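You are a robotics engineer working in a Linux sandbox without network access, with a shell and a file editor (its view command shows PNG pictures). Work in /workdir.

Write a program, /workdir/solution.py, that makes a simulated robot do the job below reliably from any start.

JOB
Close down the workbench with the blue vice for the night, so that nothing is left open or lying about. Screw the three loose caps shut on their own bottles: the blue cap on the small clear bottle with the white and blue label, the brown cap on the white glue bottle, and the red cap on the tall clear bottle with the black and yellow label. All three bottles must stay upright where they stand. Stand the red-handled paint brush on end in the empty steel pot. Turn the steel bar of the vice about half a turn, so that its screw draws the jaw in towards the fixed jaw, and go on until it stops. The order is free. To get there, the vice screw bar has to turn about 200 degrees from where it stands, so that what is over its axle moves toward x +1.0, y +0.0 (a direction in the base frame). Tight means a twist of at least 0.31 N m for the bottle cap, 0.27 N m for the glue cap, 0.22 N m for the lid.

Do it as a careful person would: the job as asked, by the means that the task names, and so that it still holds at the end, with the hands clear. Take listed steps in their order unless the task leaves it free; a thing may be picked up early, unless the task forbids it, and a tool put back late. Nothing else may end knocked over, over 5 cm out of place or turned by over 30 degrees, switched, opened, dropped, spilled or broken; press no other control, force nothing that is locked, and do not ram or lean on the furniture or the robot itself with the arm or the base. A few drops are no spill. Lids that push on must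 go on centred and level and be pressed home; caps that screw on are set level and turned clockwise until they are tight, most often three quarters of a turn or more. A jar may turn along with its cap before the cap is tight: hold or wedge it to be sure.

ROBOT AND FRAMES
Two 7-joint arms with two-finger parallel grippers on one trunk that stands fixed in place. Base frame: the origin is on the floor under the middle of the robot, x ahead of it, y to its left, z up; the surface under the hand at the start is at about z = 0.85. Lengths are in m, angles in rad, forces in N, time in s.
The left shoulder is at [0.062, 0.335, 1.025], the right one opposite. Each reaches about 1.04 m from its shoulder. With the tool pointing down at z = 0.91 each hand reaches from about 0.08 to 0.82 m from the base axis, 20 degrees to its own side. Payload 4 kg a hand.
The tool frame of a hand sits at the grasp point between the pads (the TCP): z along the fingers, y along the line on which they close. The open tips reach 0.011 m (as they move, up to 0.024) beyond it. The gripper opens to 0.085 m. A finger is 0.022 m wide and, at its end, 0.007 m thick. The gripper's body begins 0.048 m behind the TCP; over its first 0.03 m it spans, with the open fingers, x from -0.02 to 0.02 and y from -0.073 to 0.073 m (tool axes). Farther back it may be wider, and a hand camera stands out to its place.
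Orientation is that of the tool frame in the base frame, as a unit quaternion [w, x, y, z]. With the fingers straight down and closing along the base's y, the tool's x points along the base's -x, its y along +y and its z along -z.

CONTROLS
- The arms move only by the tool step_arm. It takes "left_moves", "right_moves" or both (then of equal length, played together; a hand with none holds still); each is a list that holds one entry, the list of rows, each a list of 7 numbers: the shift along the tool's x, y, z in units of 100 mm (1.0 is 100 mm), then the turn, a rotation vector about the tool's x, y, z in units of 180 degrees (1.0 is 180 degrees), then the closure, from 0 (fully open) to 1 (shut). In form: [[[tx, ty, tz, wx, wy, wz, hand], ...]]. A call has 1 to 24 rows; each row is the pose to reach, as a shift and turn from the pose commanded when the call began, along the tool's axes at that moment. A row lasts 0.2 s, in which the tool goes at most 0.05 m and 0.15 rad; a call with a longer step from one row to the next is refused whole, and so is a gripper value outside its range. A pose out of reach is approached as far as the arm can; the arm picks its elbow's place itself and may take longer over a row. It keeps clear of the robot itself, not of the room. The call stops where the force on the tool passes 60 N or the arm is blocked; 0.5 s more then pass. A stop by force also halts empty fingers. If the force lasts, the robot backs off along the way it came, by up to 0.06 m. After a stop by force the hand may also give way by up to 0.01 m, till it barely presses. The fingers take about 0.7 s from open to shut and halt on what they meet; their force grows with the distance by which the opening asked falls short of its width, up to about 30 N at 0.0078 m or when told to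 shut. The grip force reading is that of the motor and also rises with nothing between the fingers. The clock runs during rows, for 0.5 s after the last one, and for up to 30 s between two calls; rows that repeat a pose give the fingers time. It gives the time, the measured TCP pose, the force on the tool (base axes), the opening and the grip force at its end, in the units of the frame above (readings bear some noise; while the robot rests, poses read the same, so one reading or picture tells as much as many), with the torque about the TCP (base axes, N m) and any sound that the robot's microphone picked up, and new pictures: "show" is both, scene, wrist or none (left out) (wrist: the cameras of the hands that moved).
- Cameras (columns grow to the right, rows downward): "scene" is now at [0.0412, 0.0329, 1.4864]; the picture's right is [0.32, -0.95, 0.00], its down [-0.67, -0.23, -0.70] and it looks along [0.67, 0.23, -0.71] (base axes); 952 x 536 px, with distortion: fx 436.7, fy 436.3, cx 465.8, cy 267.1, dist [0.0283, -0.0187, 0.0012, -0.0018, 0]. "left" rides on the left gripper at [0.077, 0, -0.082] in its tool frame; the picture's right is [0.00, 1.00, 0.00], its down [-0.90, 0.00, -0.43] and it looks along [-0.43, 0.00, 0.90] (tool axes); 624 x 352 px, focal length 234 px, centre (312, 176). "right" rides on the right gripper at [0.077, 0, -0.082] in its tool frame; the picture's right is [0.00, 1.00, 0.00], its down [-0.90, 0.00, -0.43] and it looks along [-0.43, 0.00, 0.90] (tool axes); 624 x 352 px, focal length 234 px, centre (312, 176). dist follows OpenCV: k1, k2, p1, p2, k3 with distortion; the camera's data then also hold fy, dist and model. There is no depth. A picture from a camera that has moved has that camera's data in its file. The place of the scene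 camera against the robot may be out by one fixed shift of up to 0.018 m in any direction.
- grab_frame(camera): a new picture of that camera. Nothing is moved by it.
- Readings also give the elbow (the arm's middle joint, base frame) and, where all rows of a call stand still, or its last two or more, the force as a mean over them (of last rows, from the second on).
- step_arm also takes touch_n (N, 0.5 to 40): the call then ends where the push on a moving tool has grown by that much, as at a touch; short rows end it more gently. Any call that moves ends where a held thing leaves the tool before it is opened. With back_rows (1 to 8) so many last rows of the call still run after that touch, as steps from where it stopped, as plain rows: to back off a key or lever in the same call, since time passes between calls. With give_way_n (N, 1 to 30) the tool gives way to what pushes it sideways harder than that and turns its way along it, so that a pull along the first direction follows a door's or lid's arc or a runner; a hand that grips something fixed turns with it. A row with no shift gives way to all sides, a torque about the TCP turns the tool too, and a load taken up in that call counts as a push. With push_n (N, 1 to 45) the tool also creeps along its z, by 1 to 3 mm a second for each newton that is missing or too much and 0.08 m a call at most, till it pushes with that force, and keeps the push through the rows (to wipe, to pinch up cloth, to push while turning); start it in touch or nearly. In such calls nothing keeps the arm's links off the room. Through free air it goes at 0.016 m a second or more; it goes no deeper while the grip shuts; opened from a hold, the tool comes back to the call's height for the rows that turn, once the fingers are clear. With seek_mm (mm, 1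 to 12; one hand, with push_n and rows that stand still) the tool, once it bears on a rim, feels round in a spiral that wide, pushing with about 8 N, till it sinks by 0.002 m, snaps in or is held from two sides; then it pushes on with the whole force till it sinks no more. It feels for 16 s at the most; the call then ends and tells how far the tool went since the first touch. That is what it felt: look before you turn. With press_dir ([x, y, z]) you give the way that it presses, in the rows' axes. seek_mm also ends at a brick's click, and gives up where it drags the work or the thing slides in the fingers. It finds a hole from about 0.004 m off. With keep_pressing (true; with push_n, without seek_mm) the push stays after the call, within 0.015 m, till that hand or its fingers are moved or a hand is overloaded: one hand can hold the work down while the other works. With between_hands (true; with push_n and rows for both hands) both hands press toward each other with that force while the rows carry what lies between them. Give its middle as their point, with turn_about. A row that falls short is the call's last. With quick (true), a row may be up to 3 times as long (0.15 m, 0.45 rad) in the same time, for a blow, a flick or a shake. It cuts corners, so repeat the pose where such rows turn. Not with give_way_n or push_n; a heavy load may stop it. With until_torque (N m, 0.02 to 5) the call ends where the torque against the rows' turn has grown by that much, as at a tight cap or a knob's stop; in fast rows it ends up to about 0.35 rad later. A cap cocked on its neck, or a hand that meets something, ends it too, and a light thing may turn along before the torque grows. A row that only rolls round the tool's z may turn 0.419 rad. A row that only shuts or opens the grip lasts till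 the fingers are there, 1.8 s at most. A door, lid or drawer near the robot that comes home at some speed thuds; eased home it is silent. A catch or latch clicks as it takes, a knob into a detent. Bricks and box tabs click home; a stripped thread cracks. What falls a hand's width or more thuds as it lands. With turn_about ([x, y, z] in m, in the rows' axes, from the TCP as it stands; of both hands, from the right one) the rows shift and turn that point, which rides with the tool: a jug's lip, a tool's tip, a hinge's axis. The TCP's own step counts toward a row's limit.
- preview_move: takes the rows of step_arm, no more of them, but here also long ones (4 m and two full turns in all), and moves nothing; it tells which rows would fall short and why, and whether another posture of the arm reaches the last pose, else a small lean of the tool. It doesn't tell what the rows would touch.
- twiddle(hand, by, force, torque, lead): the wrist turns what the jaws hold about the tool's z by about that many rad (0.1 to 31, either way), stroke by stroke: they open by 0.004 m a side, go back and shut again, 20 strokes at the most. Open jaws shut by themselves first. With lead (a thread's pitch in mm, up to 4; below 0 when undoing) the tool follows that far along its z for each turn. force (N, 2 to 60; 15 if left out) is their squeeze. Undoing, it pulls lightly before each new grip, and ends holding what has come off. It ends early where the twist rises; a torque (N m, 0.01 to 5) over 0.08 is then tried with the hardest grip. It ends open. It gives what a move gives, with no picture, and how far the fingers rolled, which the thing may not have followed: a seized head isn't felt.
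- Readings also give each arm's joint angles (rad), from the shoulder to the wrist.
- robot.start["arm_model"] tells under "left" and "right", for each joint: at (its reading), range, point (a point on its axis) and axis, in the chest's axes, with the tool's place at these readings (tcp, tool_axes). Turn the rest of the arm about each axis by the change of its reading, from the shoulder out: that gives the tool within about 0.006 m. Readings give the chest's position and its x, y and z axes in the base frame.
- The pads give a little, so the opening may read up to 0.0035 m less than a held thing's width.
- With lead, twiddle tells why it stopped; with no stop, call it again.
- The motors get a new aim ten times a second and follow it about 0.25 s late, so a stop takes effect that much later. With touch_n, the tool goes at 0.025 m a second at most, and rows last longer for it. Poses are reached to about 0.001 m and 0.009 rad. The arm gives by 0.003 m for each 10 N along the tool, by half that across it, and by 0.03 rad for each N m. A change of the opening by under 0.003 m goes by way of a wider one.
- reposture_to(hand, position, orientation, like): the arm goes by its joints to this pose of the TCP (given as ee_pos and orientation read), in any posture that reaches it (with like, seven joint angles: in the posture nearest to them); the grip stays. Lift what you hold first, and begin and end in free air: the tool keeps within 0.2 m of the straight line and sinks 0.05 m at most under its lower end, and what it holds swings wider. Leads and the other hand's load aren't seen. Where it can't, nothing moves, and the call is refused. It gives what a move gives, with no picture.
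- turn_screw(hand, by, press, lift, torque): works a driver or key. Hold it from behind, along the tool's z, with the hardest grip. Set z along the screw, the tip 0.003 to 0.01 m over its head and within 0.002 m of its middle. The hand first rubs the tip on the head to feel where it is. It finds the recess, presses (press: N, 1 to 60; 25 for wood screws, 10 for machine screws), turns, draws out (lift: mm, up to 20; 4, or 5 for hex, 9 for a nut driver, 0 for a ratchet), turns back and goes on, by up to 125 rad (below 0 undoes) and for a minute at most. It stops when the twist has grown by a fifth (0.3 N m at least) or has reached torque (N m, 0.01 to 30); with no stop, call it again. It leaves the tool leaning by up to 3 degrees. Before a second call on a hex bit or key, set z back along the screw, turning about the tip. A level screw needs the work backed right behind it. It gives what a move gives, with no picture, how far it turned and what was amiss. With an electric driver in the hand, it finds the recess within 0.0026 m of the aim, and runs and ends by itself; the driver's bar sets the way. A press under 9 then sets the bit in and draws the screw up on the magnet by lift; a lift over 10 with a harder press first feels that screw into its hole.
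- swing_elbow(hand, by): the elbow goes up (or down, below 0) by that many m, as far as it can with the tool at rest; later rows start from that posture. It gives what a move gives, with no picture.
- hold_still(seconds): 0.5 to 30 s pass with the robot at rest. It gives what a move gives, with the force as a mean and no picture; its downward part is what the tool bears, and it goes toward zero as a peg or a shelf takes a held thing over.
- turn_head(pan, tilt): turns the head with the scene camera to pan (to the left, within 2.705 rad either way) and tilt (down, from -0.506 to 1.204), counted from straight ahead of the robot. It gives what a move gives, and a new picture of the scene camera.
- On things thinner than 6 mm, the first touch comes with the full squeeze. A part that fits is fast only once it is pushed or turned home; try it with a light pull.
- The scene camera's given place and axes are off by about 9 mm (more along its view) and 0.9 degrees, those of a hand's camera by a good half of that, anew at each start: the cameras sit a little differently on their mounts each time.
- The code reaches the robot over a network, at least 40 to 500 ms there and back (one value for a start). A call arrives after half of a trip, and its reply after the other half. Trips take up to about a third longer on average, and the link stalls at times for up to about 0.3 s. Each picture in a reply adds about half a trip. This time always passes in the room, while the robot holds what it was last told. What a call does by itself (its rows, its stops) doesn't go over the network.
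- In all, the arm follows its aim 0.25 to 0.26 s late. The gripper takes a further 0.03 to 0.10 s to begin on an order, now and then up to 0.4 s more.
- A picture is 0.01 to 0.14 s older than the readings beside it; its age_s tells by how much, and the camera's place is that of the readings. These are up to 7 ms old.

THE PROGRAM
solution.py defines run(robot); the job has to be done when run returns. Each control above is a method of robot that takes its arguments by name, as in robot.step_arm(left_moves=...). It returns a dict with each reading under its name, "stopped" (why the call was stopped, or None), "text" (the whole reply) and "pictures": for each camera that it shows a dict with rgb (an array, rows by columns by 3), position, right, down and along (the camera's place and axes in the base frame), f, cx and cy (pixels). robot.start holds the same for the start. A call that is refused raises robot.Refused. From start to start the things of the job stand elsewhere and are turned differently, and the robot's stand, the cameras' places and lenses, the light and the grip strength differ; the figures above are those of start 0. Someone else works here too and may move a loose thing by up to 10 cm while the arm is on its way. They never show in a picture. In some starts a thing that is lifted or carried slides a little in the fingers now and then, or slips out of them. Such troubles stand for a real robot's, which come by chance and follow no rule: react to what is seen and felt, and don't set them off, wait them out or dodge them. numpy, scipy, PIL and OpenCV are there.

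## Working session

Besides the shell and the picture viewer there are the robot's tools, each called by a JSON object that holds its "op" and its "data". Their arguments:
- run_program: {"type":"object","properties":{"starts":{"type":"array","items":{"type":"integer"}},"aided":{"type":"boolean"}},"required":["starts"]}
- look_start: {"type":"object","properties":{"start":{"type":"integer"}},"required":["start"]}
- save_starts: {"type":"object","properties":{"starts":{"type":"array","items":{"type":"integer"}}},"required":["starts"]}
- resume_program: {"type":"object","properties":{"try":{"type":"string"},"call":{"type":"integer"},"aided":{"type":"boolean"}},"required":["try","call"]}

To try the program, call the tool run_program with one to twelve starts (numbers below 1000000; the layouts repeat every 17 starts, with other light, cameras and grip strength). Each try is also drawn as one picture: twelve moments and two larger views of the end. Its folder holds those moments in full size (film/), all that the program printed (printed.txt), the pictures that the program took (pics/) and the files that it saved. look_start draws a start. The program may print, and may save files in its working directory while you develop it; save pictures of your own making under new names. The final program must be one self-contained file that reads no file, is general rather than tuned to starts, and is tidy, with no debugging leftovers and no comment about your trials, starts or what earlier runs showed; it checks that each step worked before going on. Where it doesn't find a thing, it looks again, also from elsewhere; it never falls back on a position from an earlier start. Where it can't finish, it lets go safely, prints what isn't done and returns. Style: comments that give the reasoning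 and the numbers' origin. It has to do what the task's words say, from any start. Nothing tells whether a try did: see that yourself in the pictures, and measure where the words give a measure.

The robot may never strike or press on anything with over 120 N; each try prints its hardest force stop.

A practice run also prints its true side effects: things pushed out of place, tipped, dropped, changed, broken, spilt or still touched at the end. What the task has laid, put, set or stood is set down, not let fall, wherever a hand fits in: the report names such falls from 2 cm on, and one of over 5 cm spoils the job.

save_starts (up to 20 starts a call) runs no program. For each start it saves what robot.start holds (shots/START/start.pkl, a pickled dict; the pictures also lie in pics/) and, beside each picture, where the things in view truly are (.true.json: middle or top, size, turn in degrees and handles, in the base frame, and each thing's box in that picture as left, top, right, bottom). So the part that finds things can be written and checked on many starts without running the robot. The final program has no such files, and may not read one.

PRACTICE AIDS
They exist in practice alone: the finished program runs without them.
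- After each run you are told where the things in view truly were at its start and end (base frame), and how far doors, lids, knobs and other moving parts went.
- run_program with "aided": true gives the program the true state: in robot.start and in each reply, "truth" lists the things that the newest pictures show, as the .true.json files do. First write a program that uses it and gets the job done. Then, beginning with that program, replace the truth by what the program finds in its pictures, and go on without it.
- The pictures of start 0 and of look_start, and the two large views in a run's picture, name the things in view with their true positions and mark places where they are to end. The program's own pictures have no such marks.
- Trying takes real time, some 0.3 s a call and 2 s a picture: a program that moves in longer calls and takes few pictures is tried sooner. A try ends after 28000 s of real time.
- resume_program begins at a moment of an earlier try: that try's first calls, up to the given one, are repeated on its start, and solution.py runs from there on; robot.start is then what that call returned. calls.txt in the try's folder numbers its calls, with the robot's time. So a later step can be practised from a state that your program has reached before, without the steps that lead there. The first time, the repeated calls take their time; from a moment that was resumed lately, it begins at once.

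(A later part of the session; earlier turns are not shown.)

```bash
cd /workdir/dev; cat data.py t_f1.py t_f2.py pv.py t_o.py layouts.py mont.py; ls ../runs ../shots; ls ../runs/011_start1 | head -100; cat ../runs/011_start1/printed.txt | head -120
```

```text
import sys,pickle,glob,os,time
sys.path.insert(0,'/workdir/dev')
from find import *
np.set_printoptions(precision=4,suppress=True,linewidth=170)
TNAMES={'alcohol bottle':'small bottle','round glue bottle':'glue bottle','sugar soap bottle':'tall bottle','brush pot':'pot','glue cap':'brown cap','bottle cap':'blue cap','lid':'red cap','wood stain tin':'tin','spray can':'spray can','paint brush':'brush','vice screw bar':'vice'}
def tr(things):
    out={}
    for t in things or []:
        n=TNAMES.get(t['name'])
        if n is None or (n=='red cap' and t['size'][0]>.05): continue
        out[n]=t
    return out
def place(n,t):
    if n=='vice': return np.array([*t['centre'][:2],np.arctan2(t['axis'][0],-t['axis'][1])])
    return np.array([*t['centre'][:2],np.radians(t['yaw'])]) if n=='brush' else np.array(t['centre'][:2])
_start=pickle.load(open('/workdir/shots/0/start.pkl','rb'))
class FakeRobot:
    def __init__(s,start): s.start=start
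class Run:
    def __init__(s,name,cal=True):
        s.name=name; s.dir='/workdir/runs/'+name
        s.recs=[pickle.load(open(f,'rb')) for f in sorted(glob.glob(s.dir+'/v*.pkl'))]
        s.room=Room(); s.body=Body(FakeRobot(_start),s.room); s.body.note(s.recs[0]['reply']); s.cams={c:Camera(s.recs[0]['pictures'][c],a) for c,a in zip(('left','right','scene'),s.body.arms+[None])}
        s.views=[]; T={}
        for k,r in enumerate(s.recs):
            s.body.note(r['reply'])
            for a,h in zip(s.body.arms,r['holds']):
                a.load=()
                t=tr(r['truth']).get(h)
                if t and h in CAPS and t['foot_top_z'][0]>.86: a.load=[(*(np.array(t['centre'])-a.p)@a.rot,CAPS[h].radius+.003)]
            now=tr(r['truth']); T={**T,**now}
            for c,p in r['pictures'].items():
                v=View(s.cams[c],p,np.vstack([a.balls for a in s.body.arms])); v.k,v.tag,v.cam,v.T,v.now,v.rec=k,r['tag'],c,T,now,r
                s.views.append(v)
        s.survey=[v for v in s.views if v.tag=='survey' or (v.tag=='start' and v.cam!='scene')]
        s.T=s.survey[-1].T
        for v in s.survey: v.T=s.T
        s.truth={n:place(n,t) for n,t in s.T.items()}
        s.room.at['vice']=s.truth['vice']
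        g=bench_grid(s.room,.01)
        for c,cam in s.cams.items():
            L=np.concatenate([sample(np.log(v.rgb.astype(np.float32)+8),v.project(g)).reshape(-1,3) for v in s.survey if v.cam==c]); cam.wood=np.median(L[L[:,1]>3.9],0)
        f=s.dir+'/mounts.pkl'
        if cal and os.path.exists(f):
            for c,m in pickle.load(open(f,'rb')).items(): s.cams[c].mount=m
    def calibrate(s):
        t=time.time(); r=calibrate(s.survey,s.room); print(s.name,r,f'{time.time()-t:.0f}s')
        for c,cam in s.cams.items(): print('   ',c,cam.mount*1000)
        pickle.dump({c:cam.mount for c,cam in s.cams.items()},open(s.dir+'/mounts.pkl','wb'))
    def view(s,k,cam=None): return next(v for v in s.views if v.k==k and cam in(None,v.cam))
    def at(s,v):
        s.body.note(v.rec['reply']); return next((a for a in s.body.arms if a.side==v.cam),None)
RUNS=['008_start0','011_start1','011_start4','011_start8','011_start15','011_start16']
def show(ims,cols,name='v.jpg'):
    H=max(i.shape[0] for i in ims); W=max(i.shape[1] for i in ims)
    ims=[np.pad(i,((0,H-i.shape[0]+2),(0,W-i.shape[1]+2),(0,0))) for i in ims]; ims+=[0*ims[0]]*(-len(ims)%cols)
    cv2.imwrite('/workdir/dev/'+name,np.vstack([np.hstack(ims[i:i+cols]) for i in range(0,len(ims),cols)])[...,::-1],[1,92])
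if __name__=='__main__':
    for n in sys.argv[1:] or RUNS+['007_start0']: Run(n,False).calibrate()
from data import *
for n in sys.argv[1:] or RUNS:
    R=Run(n); o,A=R.room.frame('vice'); T=dict(R.truth); T.setdefault('tin',(o+A@[.07,.574,0])[:2]); T.setdefault('spray can',(o+A@[.37,.594,0])[:2])
    out=[]
    for name,look in LOOKS.items():
        t=time.time(); m=Match(look,R.survey,occluders(R.room,name))
        if name=='vice': P=T['vice']+np.array([[.01,-.012,.05]]); step=.012
        elif name=='brush':
            step=.008; g=bench_grid(R.room,step).reshape(-1,3); red=sum(sample(v.colours[:len(v.rgb)],v.project(g+.008*Z)) for v in R.survey); g=g[red>1.]
            P=np.array([(*p[:2],a) for p in g for a in np.arange(48)*np.pi/24])
        else: step=.006; P=bench_grid(R.room,step).reshape(-1,3)[:,:2]
        x,s=search(m,P,step); R.room.at[name]=x
        # runner-up away from the truth
        far=P[np.linalg.norm(P[:,:2]-T[name][:2],axis=1)>.03]; s2=search(m,far,step)[1] if len(far) else 0
        print(f'{n} {name:13} s {s:.2f} next {s2:.2f} err {(wrap(x-T[name])*1000).round(1)} seen {m.tally(*standing(x[None]),0)[1][0]:.1f} {time.time()-t:.1f}s',flush=True)
from data import *
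G={'glue bottle':dict(lo=hem("brown",.026,.0255,.01),hi=hem("brown",.026,.036,-.01),bs=sides("brown",.026,[.031]),ph=hem("pale",.026,.078,.02),bh=hem("dim",.026,.078,.02),foot=sides("pale",.026,[.012,.02]),ph2=hem('pale',.026,.026,-.02),fh=hem("pale",.025,.002,.02),sh=sides("pale",(.026,.0235,.019),(.083,.092,.101)),shb=sides("dim",(.026,.0235,.019),(.083,.092,.101)),neck=sides("pale",.012,[.12]),ring=ring("brown",.0135,.111,.0025,2.),ringb=ring("dim",.0135,.111,.0025,2.),op=disc("dark",.0102,.1285),opb=disc("dim",.0102,.1285),lob=hem("dim",.026,.0255,.01),hib=hem("dim",.026,.036,-.01)),
'small bottle':dict(lo=hem("blue",.029,.08,.01),hi=hem("blue",.029,.0895,-.01),bs=sides("blue",.029,[.085]),ps=sides("pale",.029,(.035,.047,.059,.071)),foot=hem("pale",.028,.002,.02),lab=hem("dim",.029,.03,.02),labp=hem("pale",.029,.03,.02),ring=ring("blue",.0137,.1305,.0025),ringb=ring("dim",.0137,.1305,.0025)),
'tall bottle':dict(yl=hem("yellow",.038,.113,.02),yh=hem("yellow",.038,.14,-.02),ys=sides("yellow",.038,[.12,.133]),dl=hem("dark",.038,.0225,.02),dh=hem("dark",.038,.112,-.02),ds=sides("dark",.038,[.03,.05,.07,.09,.105]),ring=ring("red",.0162,.2205,.004),far=probes("yellow",-.038*circle(7,1.2)+.14*Z,-Z,.005))}
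Rs=[Run(n) for n in RUNS]
for name,g in G.items():
    print(name,'      survey(reach 1.5,3)                       close')
    for k,rows in g.items():
        a=[];b=[];c=[]
        for R in Rs:
            m=Match(Look(rows,True),R.survey); P=standing(R.truth[name][None])
            for out,reach in((a,.0015),(b,.0035)): t=m.tally(*P,reach); out.append(t[0][0]/t[1][0])
            for v in R.views:
                if v.tag=='pin '+name and name in v.now:
                    t=Match(Look(rows,True),[v]).tally(*standing(place(name,v.now[name])[None]),.0015); c.append(t[0][0]/t[1][0] if t[1][0]>.3 else np.nan)
        f=lambda z:' '.join('  .' if np.isnan(x) else f'{x*100:3.0f}' for x in z)
        print(f'  {k:6}',f(a),'|',f(b),'|',f(c))
import sys,pickle,glob,numpy as np,cv2
# pv.py run cols scale idx...   (crop via env CROP=x0,y0,x1,y1)
import os
run=glob.glob(f'/workdir/runs/{sys.argv[1]}*')[0]; cols=int(sys.argv[2]); sc=float(sys.argv[3]); ims=[]
if len(sys.argv)==4:
    for f in sorted(glob.glob(run+'/v*.pkl')):
        r=pickle.load(open(f,'rb')); print(f[-7:-4],r['tag'],*r['pictures'],end='; ')
    sys.exit()
for k in sys.argv[4:]:
    r=pickle.load(open(f'{run}/v{int(k):03d}.pkl','rb'))
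    for c,p in r['pictures'].items():
        im=p['rgb']
        if 'CROP' in os.environ: x0,y0,x1,y1=map(int,os.environ['CROP'].split(',')); im=im[y0:y1,x0:x1]
        s=sc*(624/im.shape[1] if im.shape[1]>700 else 1)
        im=cv2.resize(im,None,fx=s,fy=s,interpolation=cv2.INTER_CUBIC if s>1 else cv2.INTER_AREA)
        cv2.putText(im,f"{k} {r['tag']} {c}",(3,12),0,.45,(0,255,0)); ims.append(im)
H=max(i.shape[0] for i in ims); W=max(i.shape[1] for i in ims)
ims=[np.pad(i,((0,H-i.shape[0]),(0,W-i.shape[1]),(0,0))) for i in ims]; ims+=[0*ims[0]]*(-len(ims)%cols)
cv2.imwrite('/workdir/dev/v.jpg',np.vstack([np.hstack(ims[i:i+cols]) for i in range(0,len(ims),cols)])[...,::-1],[1,92])
from data import *
R=Run('011_start4'); o,A=R.room.frame('vice')
def plane(v,o,eu,ev,ur,vr,s,grid=.01,lab=2):
    us=np.arange(ur[0],ur[1],s); vs=np.arange(vr[1],vr[0],-s)
    im=sample(v.rgb,v.project(np.array(o)+us[None,:,None]*np.array(eu)+vs[:,None,None]*np.array(ev)))
    im=np.ascontiguousarray((255*(im/255.)**.75).astype(np.uint8))
    for k in range(int(np.ceil(ur[0]/grid)),int(ur[1]/grid)+1):
        for l in range(int(np.ceil(vr[0]/grid)),int(vr[1]/grid)+1):
            x=int(round((k*grid-ur[0])/s)); y=int(round((vr[1]-l*grid)/s))
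            cv2.circle(im,(x,y),1,(0,255,0) if k else (0,255,255),-1)
            if k==int(np.ceil(ur[0]/grid)) and l%lab==0: cv2.putText(im,str(round(l*grid*1000)),(0,y+3),0,.35,(255,255,255))
            if l==int(np.ceil(vr[0]/grid)) and k%lab==0: cv2.putText(im,str(round(k*grid*1000)),(x-8,im.shape[0]-2),0,.35,(255,255,255))
    return im
if __name__=='__main__':
  show([plane(R.view(k,c),o+z*Z,A[:,0],A[:,1],(-.16,.76),(-.03,.23),.0005,.01,4) for k,c,z in((2,'right',0),(3,'right',0),(2,'right',.125))],1)
import sys,json,pickle
sys.path.insert(0,'/workdir/dev')
from cam import *
np.set_printoptions(precision=3,suppress=True,linewidth=160)
NAMES={'alcohol bottle':'small bottle','round glue bottle':'glue bottle','sugar soap bottle':'tall bottle','brush pot':'pot','glue cap':'brown cap','bottle cap':'blue cap','lid':'red cap','wood stain tin':'tin','spray can':'spray can'}
def fill(room,things):
    for t in things:
        n=t['name']
        if n=='lid' and t['size'][0]>.05: continue
        if n in NAMES: room.at[NAMES[n]]=np.array(t['centre'][:2])
        if n=='paint brush': room.at['brush']=np.array([*t['centre'][:2],np.radians(t['yaw'])])
        if n=='vice screw bar': room.at['vice']=np.array([*t['centre'][:2],np.arctan2(t['axis'][0],-t['axis'][1])])
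def layout(s):
    d=pickle.load(open(f'/workdir/shots/{s}/start.pkl','rb')); room=Room()
    for c in ['scene','left','right']: fill(room,json.load(open(f'/workdir/shots/{s}/pics/000_{c}.true.json'))['things'])
    o,A=room.frame('vice')
    room.at.setdefault('tin',(o+A@[.07,.574,0])[:2]); room.at.setdefault('spray can',(o+A@[.37,.594,0])[:2])
    if 'brown cap' not in room.at:
        v=View('scene',d['pictures']['scene'],{'scene':np.zeros(6)})
        px={3:(406,294),5:(486,276),11:(497,247)}[s]; p=v.ground(v.slopes(np.array(px,float)),.86)
        room.at['brown cap']=np.array([p[0],o[1]+.269])
    room.at.setdefault('blue cap',room.at['brown cap']+.09*A[:2,0]); room.at.setdefault('red cap',room.at['brown cap']+.18*A[:2,0])
    return d,room
class FakeArm:
    def __init__(s,d,h): s.side=h; s.chain=Chain(d['arm_model'][h],np.array(d['chest position']),d['chest axes']); s.q=np.array(d[h+'_joint angles'])
import sys
from PIL import Image, ImageDraw
def mont(files,out,cols=2,scale=1.0):
    ims=[Image.open(f).convert('RGB') for f in files]
    w=int(max(i.width for i in ims)*scale); h=int(max(i.height for i in ims)*scale)
    M=Image.new('RGB',(w*cols,h*((len(ims)+cols-1)//cols)))
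    for k,(i,f) in enumerate(zip(ims,files)):
        i=i.resize((int(i.width*scale),int(i.height*scale)),Image.LANCZOS)
        ImageDraw.Draw(i).text((3,3),f[-22:],fill=(0,255,0))
        M.paste(i,((k%cols)*w,(k//cols)*h))
    M.save(out,quality=92)
if __name__=='__main__':
    mont(sys.argv[3:],'/workdir/dev/v.jpg',int(sys.argv[1]),float(sys.argv[2]))
../runs:
002_start0
003_start0
004_start0
005_start0
006_start0
007_start0
008_start0
009_start0
010_start0
011_start1
011_start15
011_start16
011_start4
011_start8

../shots:
0
1
10
100
101
102
103
104
105
106
107
108
109
11
110
111
112
113
114
115
116
117
118
119
12
13
14
15
16
2
3
4
5
6
7
8
9
calls.txt
film
film.png
gold.pkl
mounts.pkl
pics
printed.txt
solution.py
v000.pkl
v001.pkl
v002.pkl
v003.pkl
v004.pkl
v005.pkl
v006.pkl
v007.pkl
v008.pkl
v009.pkl
v010.pkl
v011.pkl
v012.pkl
v013.pkl
v014.pkl
v015.pkl
v016.pkl
v017.pkl
v018.pkl
v019.pkl
v020.pkl
v021.pkl
v022.pkl
v023.pkl
v024.pkl
v025.pkl
v026.pkl
v027.pkl
v028.pkl
v029.pkl
v030.pkl
v031.pkl
v032.pkl
v033.pkl
v034.pkl
v035.pkl
v036.pkl
v037.pkl
v038.pkl
v039.pkl
v040.pkl
v041.pkl
v042.pkl
v043.pkl
v044.pkl
v045.pkl
v046.pkl
v047.pkl
v048.pkl
  take ['brown cap'] t=58.9 real=3 left [0.5892 0.1216 0.8778] w 0.0299 None
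  fetch_cap ['brown cap'] t=60.0 real=23 left [0.5748 0.1281 0.961 ] w 0.0299 None
  ready_cap ['glue bottle'] t=60.0 real=28 sc 8.2 turn left yaw -39 lean 15 roll 0 sw 0.0 stroke 70 gap 19 | hold yaw 104 lean 76 roll 0 h 0.066 in 0.016 sw 0.0 gap 15
  carry_to [] t=64.0 real=6 left [0.6363 0.2488 1.0932] w 0.0299 None
  take ['glue bottle'] t=81.5 real=2 right [0.6526 0.2311 0.9167] w 0.051 None
  hold_bottle ['glue bottle'] t=81.5 real=26 right [0.6526 0.2311 0.9167] w 0.051 None
   held brown cap True [-0.0033 -0.0002  0.0276] tilt 0
    stop: 91.8 stopped in row 9 (left hand): the force on the tool changed by as much as was asked; the commanded pose now li [array([0.9, 0.7, 0.2]), array([ 0.4,  0.3, -0.6])]
  seat_cap ['glue bottle'] t=91.8 real=16 left [0.6479 0.2382 0.9963] w 0.0299 [0.6511 0.2359 0.9688]
[-0.04][0.01]  take ['brown cap'] t=99.0 real=3 left [0.6485 0.2382 0.9959] w 0.0295 None
[-0.00][0.03]  take ['brown cap'] t=109.2 real=2 left [0.6481 0.2382 0.995 ] w 0.0295 None
[-0.01][0.05]  take ['brown cap'] t=117.2 real=2 left [0.6478 0.2384 0.9945] w 0.0293 None
[-0.00][0.02][0.03][-0.00][0.00][0.02][0.09][0.27][0.24][0.37][0.44]  screw_cap ['glue bottle'] t=125.2 real=57 None
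   T {'name': 'round glue bottle', 'centre': [0.651, 0.236, 0.914], 'yaw': -55.0, 'tilt': 0, 'foot_top_z': [0.85, 0.978]}
   T {'name': 'glue cap', 'centre': [0.651, 0.236, 0.974], 'yaw': -11.0, 'tilt': 0, 'foot_top_z': [0.966, 0.982]}
Done: closing the glue bottle.
  take ['blue cap'] t=158.4 real=1 left [0.6828 0.1199 0.8758] w 0.0294 None
  fetch_cap ['blue cap'] t=159.5 real=17 left [0.6829 0.1208 0.9589] w 0.0294 None
  ready_cap ['small bottle'] t=159.5 real=22 sc 8.7 turn left yaw 80 lean 0 roll 0 sw 0.0 stroke 100 gap 25 | hold yaw 31 lean 87 roll 0 h 0.078 in 0.016 sw 0.0 gap 15
  carry_to [] t=162.3 real=4 left [0.6044 0.335  1.114 ] w 0.0294 None
  take ['small bottle'] t=182.4 real=2 right [0.6023 0.3327 0.9288] w 0.0571 None
  hold_bottle ['small bottle'] t=182.4 real=28 right [0.6023 0.3327 0.9288] w 0.0571 None
   held blue cap True [-0.      0.0001  0.0257] tilt 0
    stop: 191.6 stopped in row 5 (left hand): the force on the tool changed by as much as was asked; the commanded pose now li [array([0.7, 0.5, 0.2]), array([1.2, 0.5, 0.2])]
    stop: 198.0 stopped in row 4 (left hand): it sank and bears again, or is held from two sides; the commanded pose is now th [array([ 0.2, -1.1, -0.4]), array([-0.9,  1.2,  0.8])]
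    text: 198.0 the left tool went since the first touch: [-0.0012, 0.0024, -0.0092]
  seat_cap ['small bottle'] t=198.7 real=30 left [0.6049 0.3359 1.0145] w 0.0294 [0.605  0.3358 0.9888]
[0.01][0.06]  take ['blue cap'] t=209.3 real=2 left [0.6044 0.335  1.0142] w 0.0295 None
[0.00][0.03]  take ['blue cap'] t=221.3 real=2 left [0.6052 0.3358 1.0123] w 0.0297 None
[-0.02][0.05][0.01][0.02][0.00][0.04][0.11][0.25][0.40][0.43][0.52]  screw_cap ['small bottle'] t=229.4 real=55 None
   T {'name': 'alcohol bottle', 'centre': [0.604, 0.334, 0.924], 'yaw': 118.0, 'tilt': 0, 'foot_top_z': [0.85, 0.998]}
   T {'name': 'bottle cap', 'centre': [0.604, 0.334, 0.994], 'yaw': 32.0, 'tilt': 0, 'foot_top_z': [0.986, 1.002]}
Done: closing the small bottle.
  take ['red cap'] t=262.8 real=1 left [0.766  0.1128 0.876 ] w 0.0344 None
  fetch_cap ['red cap'] t=264.0 real=18 left [0.7324 0.0817 0.9397] w 0.0344 None
  ready_cap ['tall bottle'] t=264.0 real=19 sc 8.5 turn left yaw 49 lean 47 roll 0 sw 0.45 stroke 70 gap 29 | hold yaw 60 lean 87 roll -180 h 0.142 in 0.016 sw 0.0 gap 21
  carry_to [] t=266.9 real=5 left [0.7888 0.2808 1.1903] w 0.0344 None
  take ['tall bottle'] t=285.4 real=2 right [0.824  0.3231 0.9924] w 0.0752 None
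  hold_bottle ['tall bottle'] t=285.4 real=26 right [0.824  0.3231 0.9924] w 0.0752 None
   held red cap True [-0.0125  0.      0.0249] tilt 0
    stop: 294.9 stopped in row 5 (left hand): the force on the tool changed by as much as was asked; the commanded pose now li [array([-0.5, -0.1,  1.1]), array([0.8, 0.4, 1.8])]
    stop: 304.8 stopped in row 4 (left hand): it sank and bears again, or is held from two sides; the commanded pose is now th [array([ 0.2, -0.6,  0.7]), array([-0.7,  1. , -0.8])]
    text: 304.8 the left tool went since the first touch: [-0.0025, 0.0022, -0.0152]
  seat_cap ['tall bottle'] t=305.6 real=34 left [0.8159 0.3166 1.1035] w 0.0338 [0.8224 0.3238 1.0774]
[-0.02][-0.03]  take ['red cap'] t=316.5 real=2 left [0.8154 0.315  1.1033] w 0.0339 None
[-0.00][0.02]  take ['red cap'] t=324.6 real=2 left [0.8155 0.3158 1.1018] w 0.0346 None
[0.00][-0.01]  take ['red cap'] t=333.5 real=2 left [0.8155 0.3154 1.1006] w 0.0343 None
[0.02][-0.02][0.02][0.03][0.03][-0.02][0.12][0.16][0.26][0.32][0.42]  screw_cap ['tall bottle'] t=341.1 real=57 None
   T {'name': 'sugar soap bottle', 'centre': [0.824, 0.324, 0.971], 'yaw': 32.0, 'tilt': 0, 'foot_top_z': [0.85, 1.093]}
   T {'name': 'lid', 'centre': [0.824, 0.324, 1.086], 'yaw': 12.0, 'tilt': 0, 'foot_top_z': [1.075, 1.097]}
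Done: closing the tall bottle.
  take ['brush'] t=371.7 real=1 left [0.6797 0.0535 0.8764] w 0.0216 None
  fetch_brush [] t=373.1 real=16 left [0.6797 0.0548 0.978 ] w 0.0216 None
   held brush True [-0.      0.0005 -0.0003] [ 0.0003  0.0138 -0.0224]
  carry_to [] t=379.7 real=9 left [0.9469 0.2689 1.0963] w 0.0216 None
   held brush True [ 0.0008 -0.0003  0.0005] [ 0.0002 -0.0139 -0.0138]
    stop: 390.7 stopped in row 5 (left hand): the force on the tool changed by as much as was asked; the commanded pose now li [array([ 0.5, -0.2,  1.1]), array([0. , 0.9, 0. ])]
  lower [] t=390.7 real=9 left [0.9477 0.2683 0.9829] w 0.0216 0.0009000000000000119
   T {'name': 'paint brush', 'centre': [0.962, 0.281, 0.931], 'yaw': 42.0, 'tilt': 90, 'foot_top_z': [0.854, 1.008]}
   T {'name': 'brush pot', 'centre': [0.962, 0.282, 0.89], 'yaw': 165.0, 'tilt': 0, 'foot_top_z': [0.85, 0.93]}
Done: standing the brush in the pot.
  push_bar [] t=420.5 real=15 right [ 0.3689 -0.1621  1.0488] w 0.0002 False
bar [ 20.  -52.6  72.6] False
    stop: 434.8 stopped in row 19 (right hand): the force on the tool changed by as much as was asked; the commanded pose now  [array([-0.8, -0.4, -0.5]), array([-0.8, -2.7,  1.6])]
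  push_bar [] t=437.1 real=20 right [ 0.3684 -0.1601  1.0456] w 0.0002 True
bar [ 127.4 -180.   200. ] True
Done: closing the vice.
```

```bash
cd /workdir/dev; sed -i 's#run=glob.glob(f./workdir/runs/{sys.argv\[1\]}\*.)\[0\]#run=sorted(glob.glob(f"/workdir/runs/{sys.argv[1]}*"))[0]#' pv.py; head -5 pv.py; python3 pv.py 011_start1 2 1; echo; python3 pv.py 011_start1 3 1 11 12 13 14 15 16 17 18 19 20 21 22
```

```text
import sys,pickle,glob,numpy as np,cv2
# pv.py run cols scale idx...   (crop via env CROP=x0,y0,x1,y1)
import os
run=sorted(glob.glob(f"/workdir/runs/{sys.argv[1]}*"))[0]; cols=int(sys.argv[2]); sc=float(sys.argv[3]); ims=[]
if len(sys.argv)==4:
000 start scene right left; 001 survey left; 002 survey right; 003 survey right; 004 survey right; 005 survey right; 006 survey left; 007 survey left; 008 survey left; 009 survey scene; 010 glance scene; 011 pin brown cap left; 012 pin brown cap left; 013 pin glue bottle left; 014 pin glue bottle right; 015 pin glue bottle left; 016 held brown cap left; 017 capped glue bottle left; 018 glance scene; 019 pin blue cap left; 020 pin blue cap left; 021 pin small bottle left; 022 pin small bottle right; 023 pin small bottle left; 024 held blue cap left; 025 capped small bottle left; 026 glance scene; 027 pin red cap left; 028 pin red cap left; 029 pin tall bottle left; 030 pin tall bottle right; 031 pin tall bottle left; 032 held red cap left; 033 capped tall bottle left; 034 glance scene; 035 pin brush left; 036 pin brush left; 037 held brush left; 038 pin pot left; 039 held brush left; 040 potted left; 041 potted scene; 042 glance scene; 043 bar right; 044 bar scene; 045 bar right; 046 bar scene; 047 bar right; 048 bar scene; 
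```

View /workdir/dev/v.jpg

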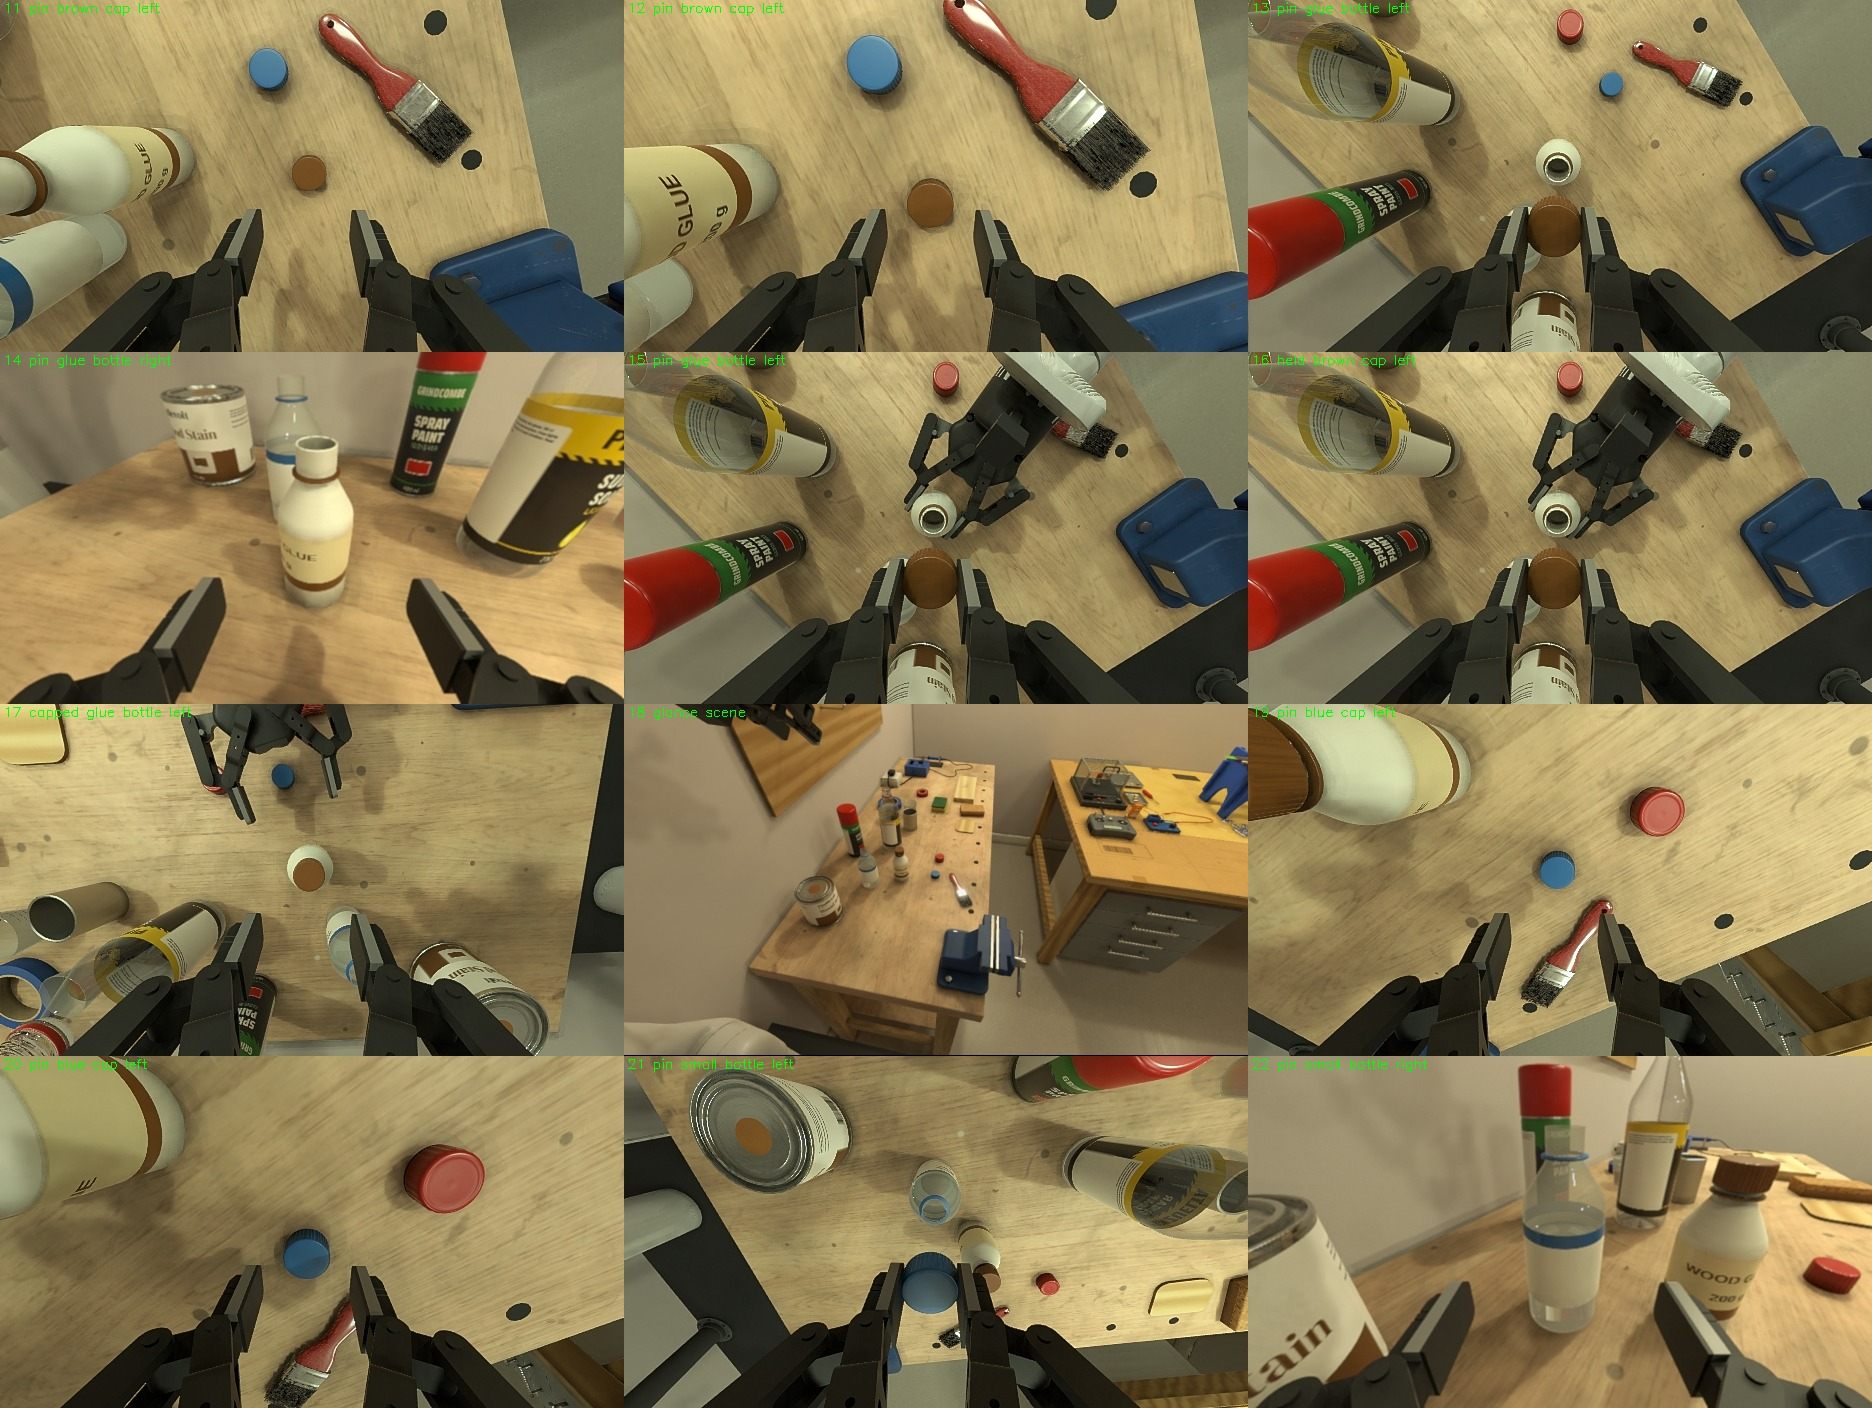

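```bash
cd /workdir/dev; python3 pv.py 011_start1 3 1 23 29 30 31 33 35 36 37 38 40 41 43 44 45 47
```

```text
(no output)
```

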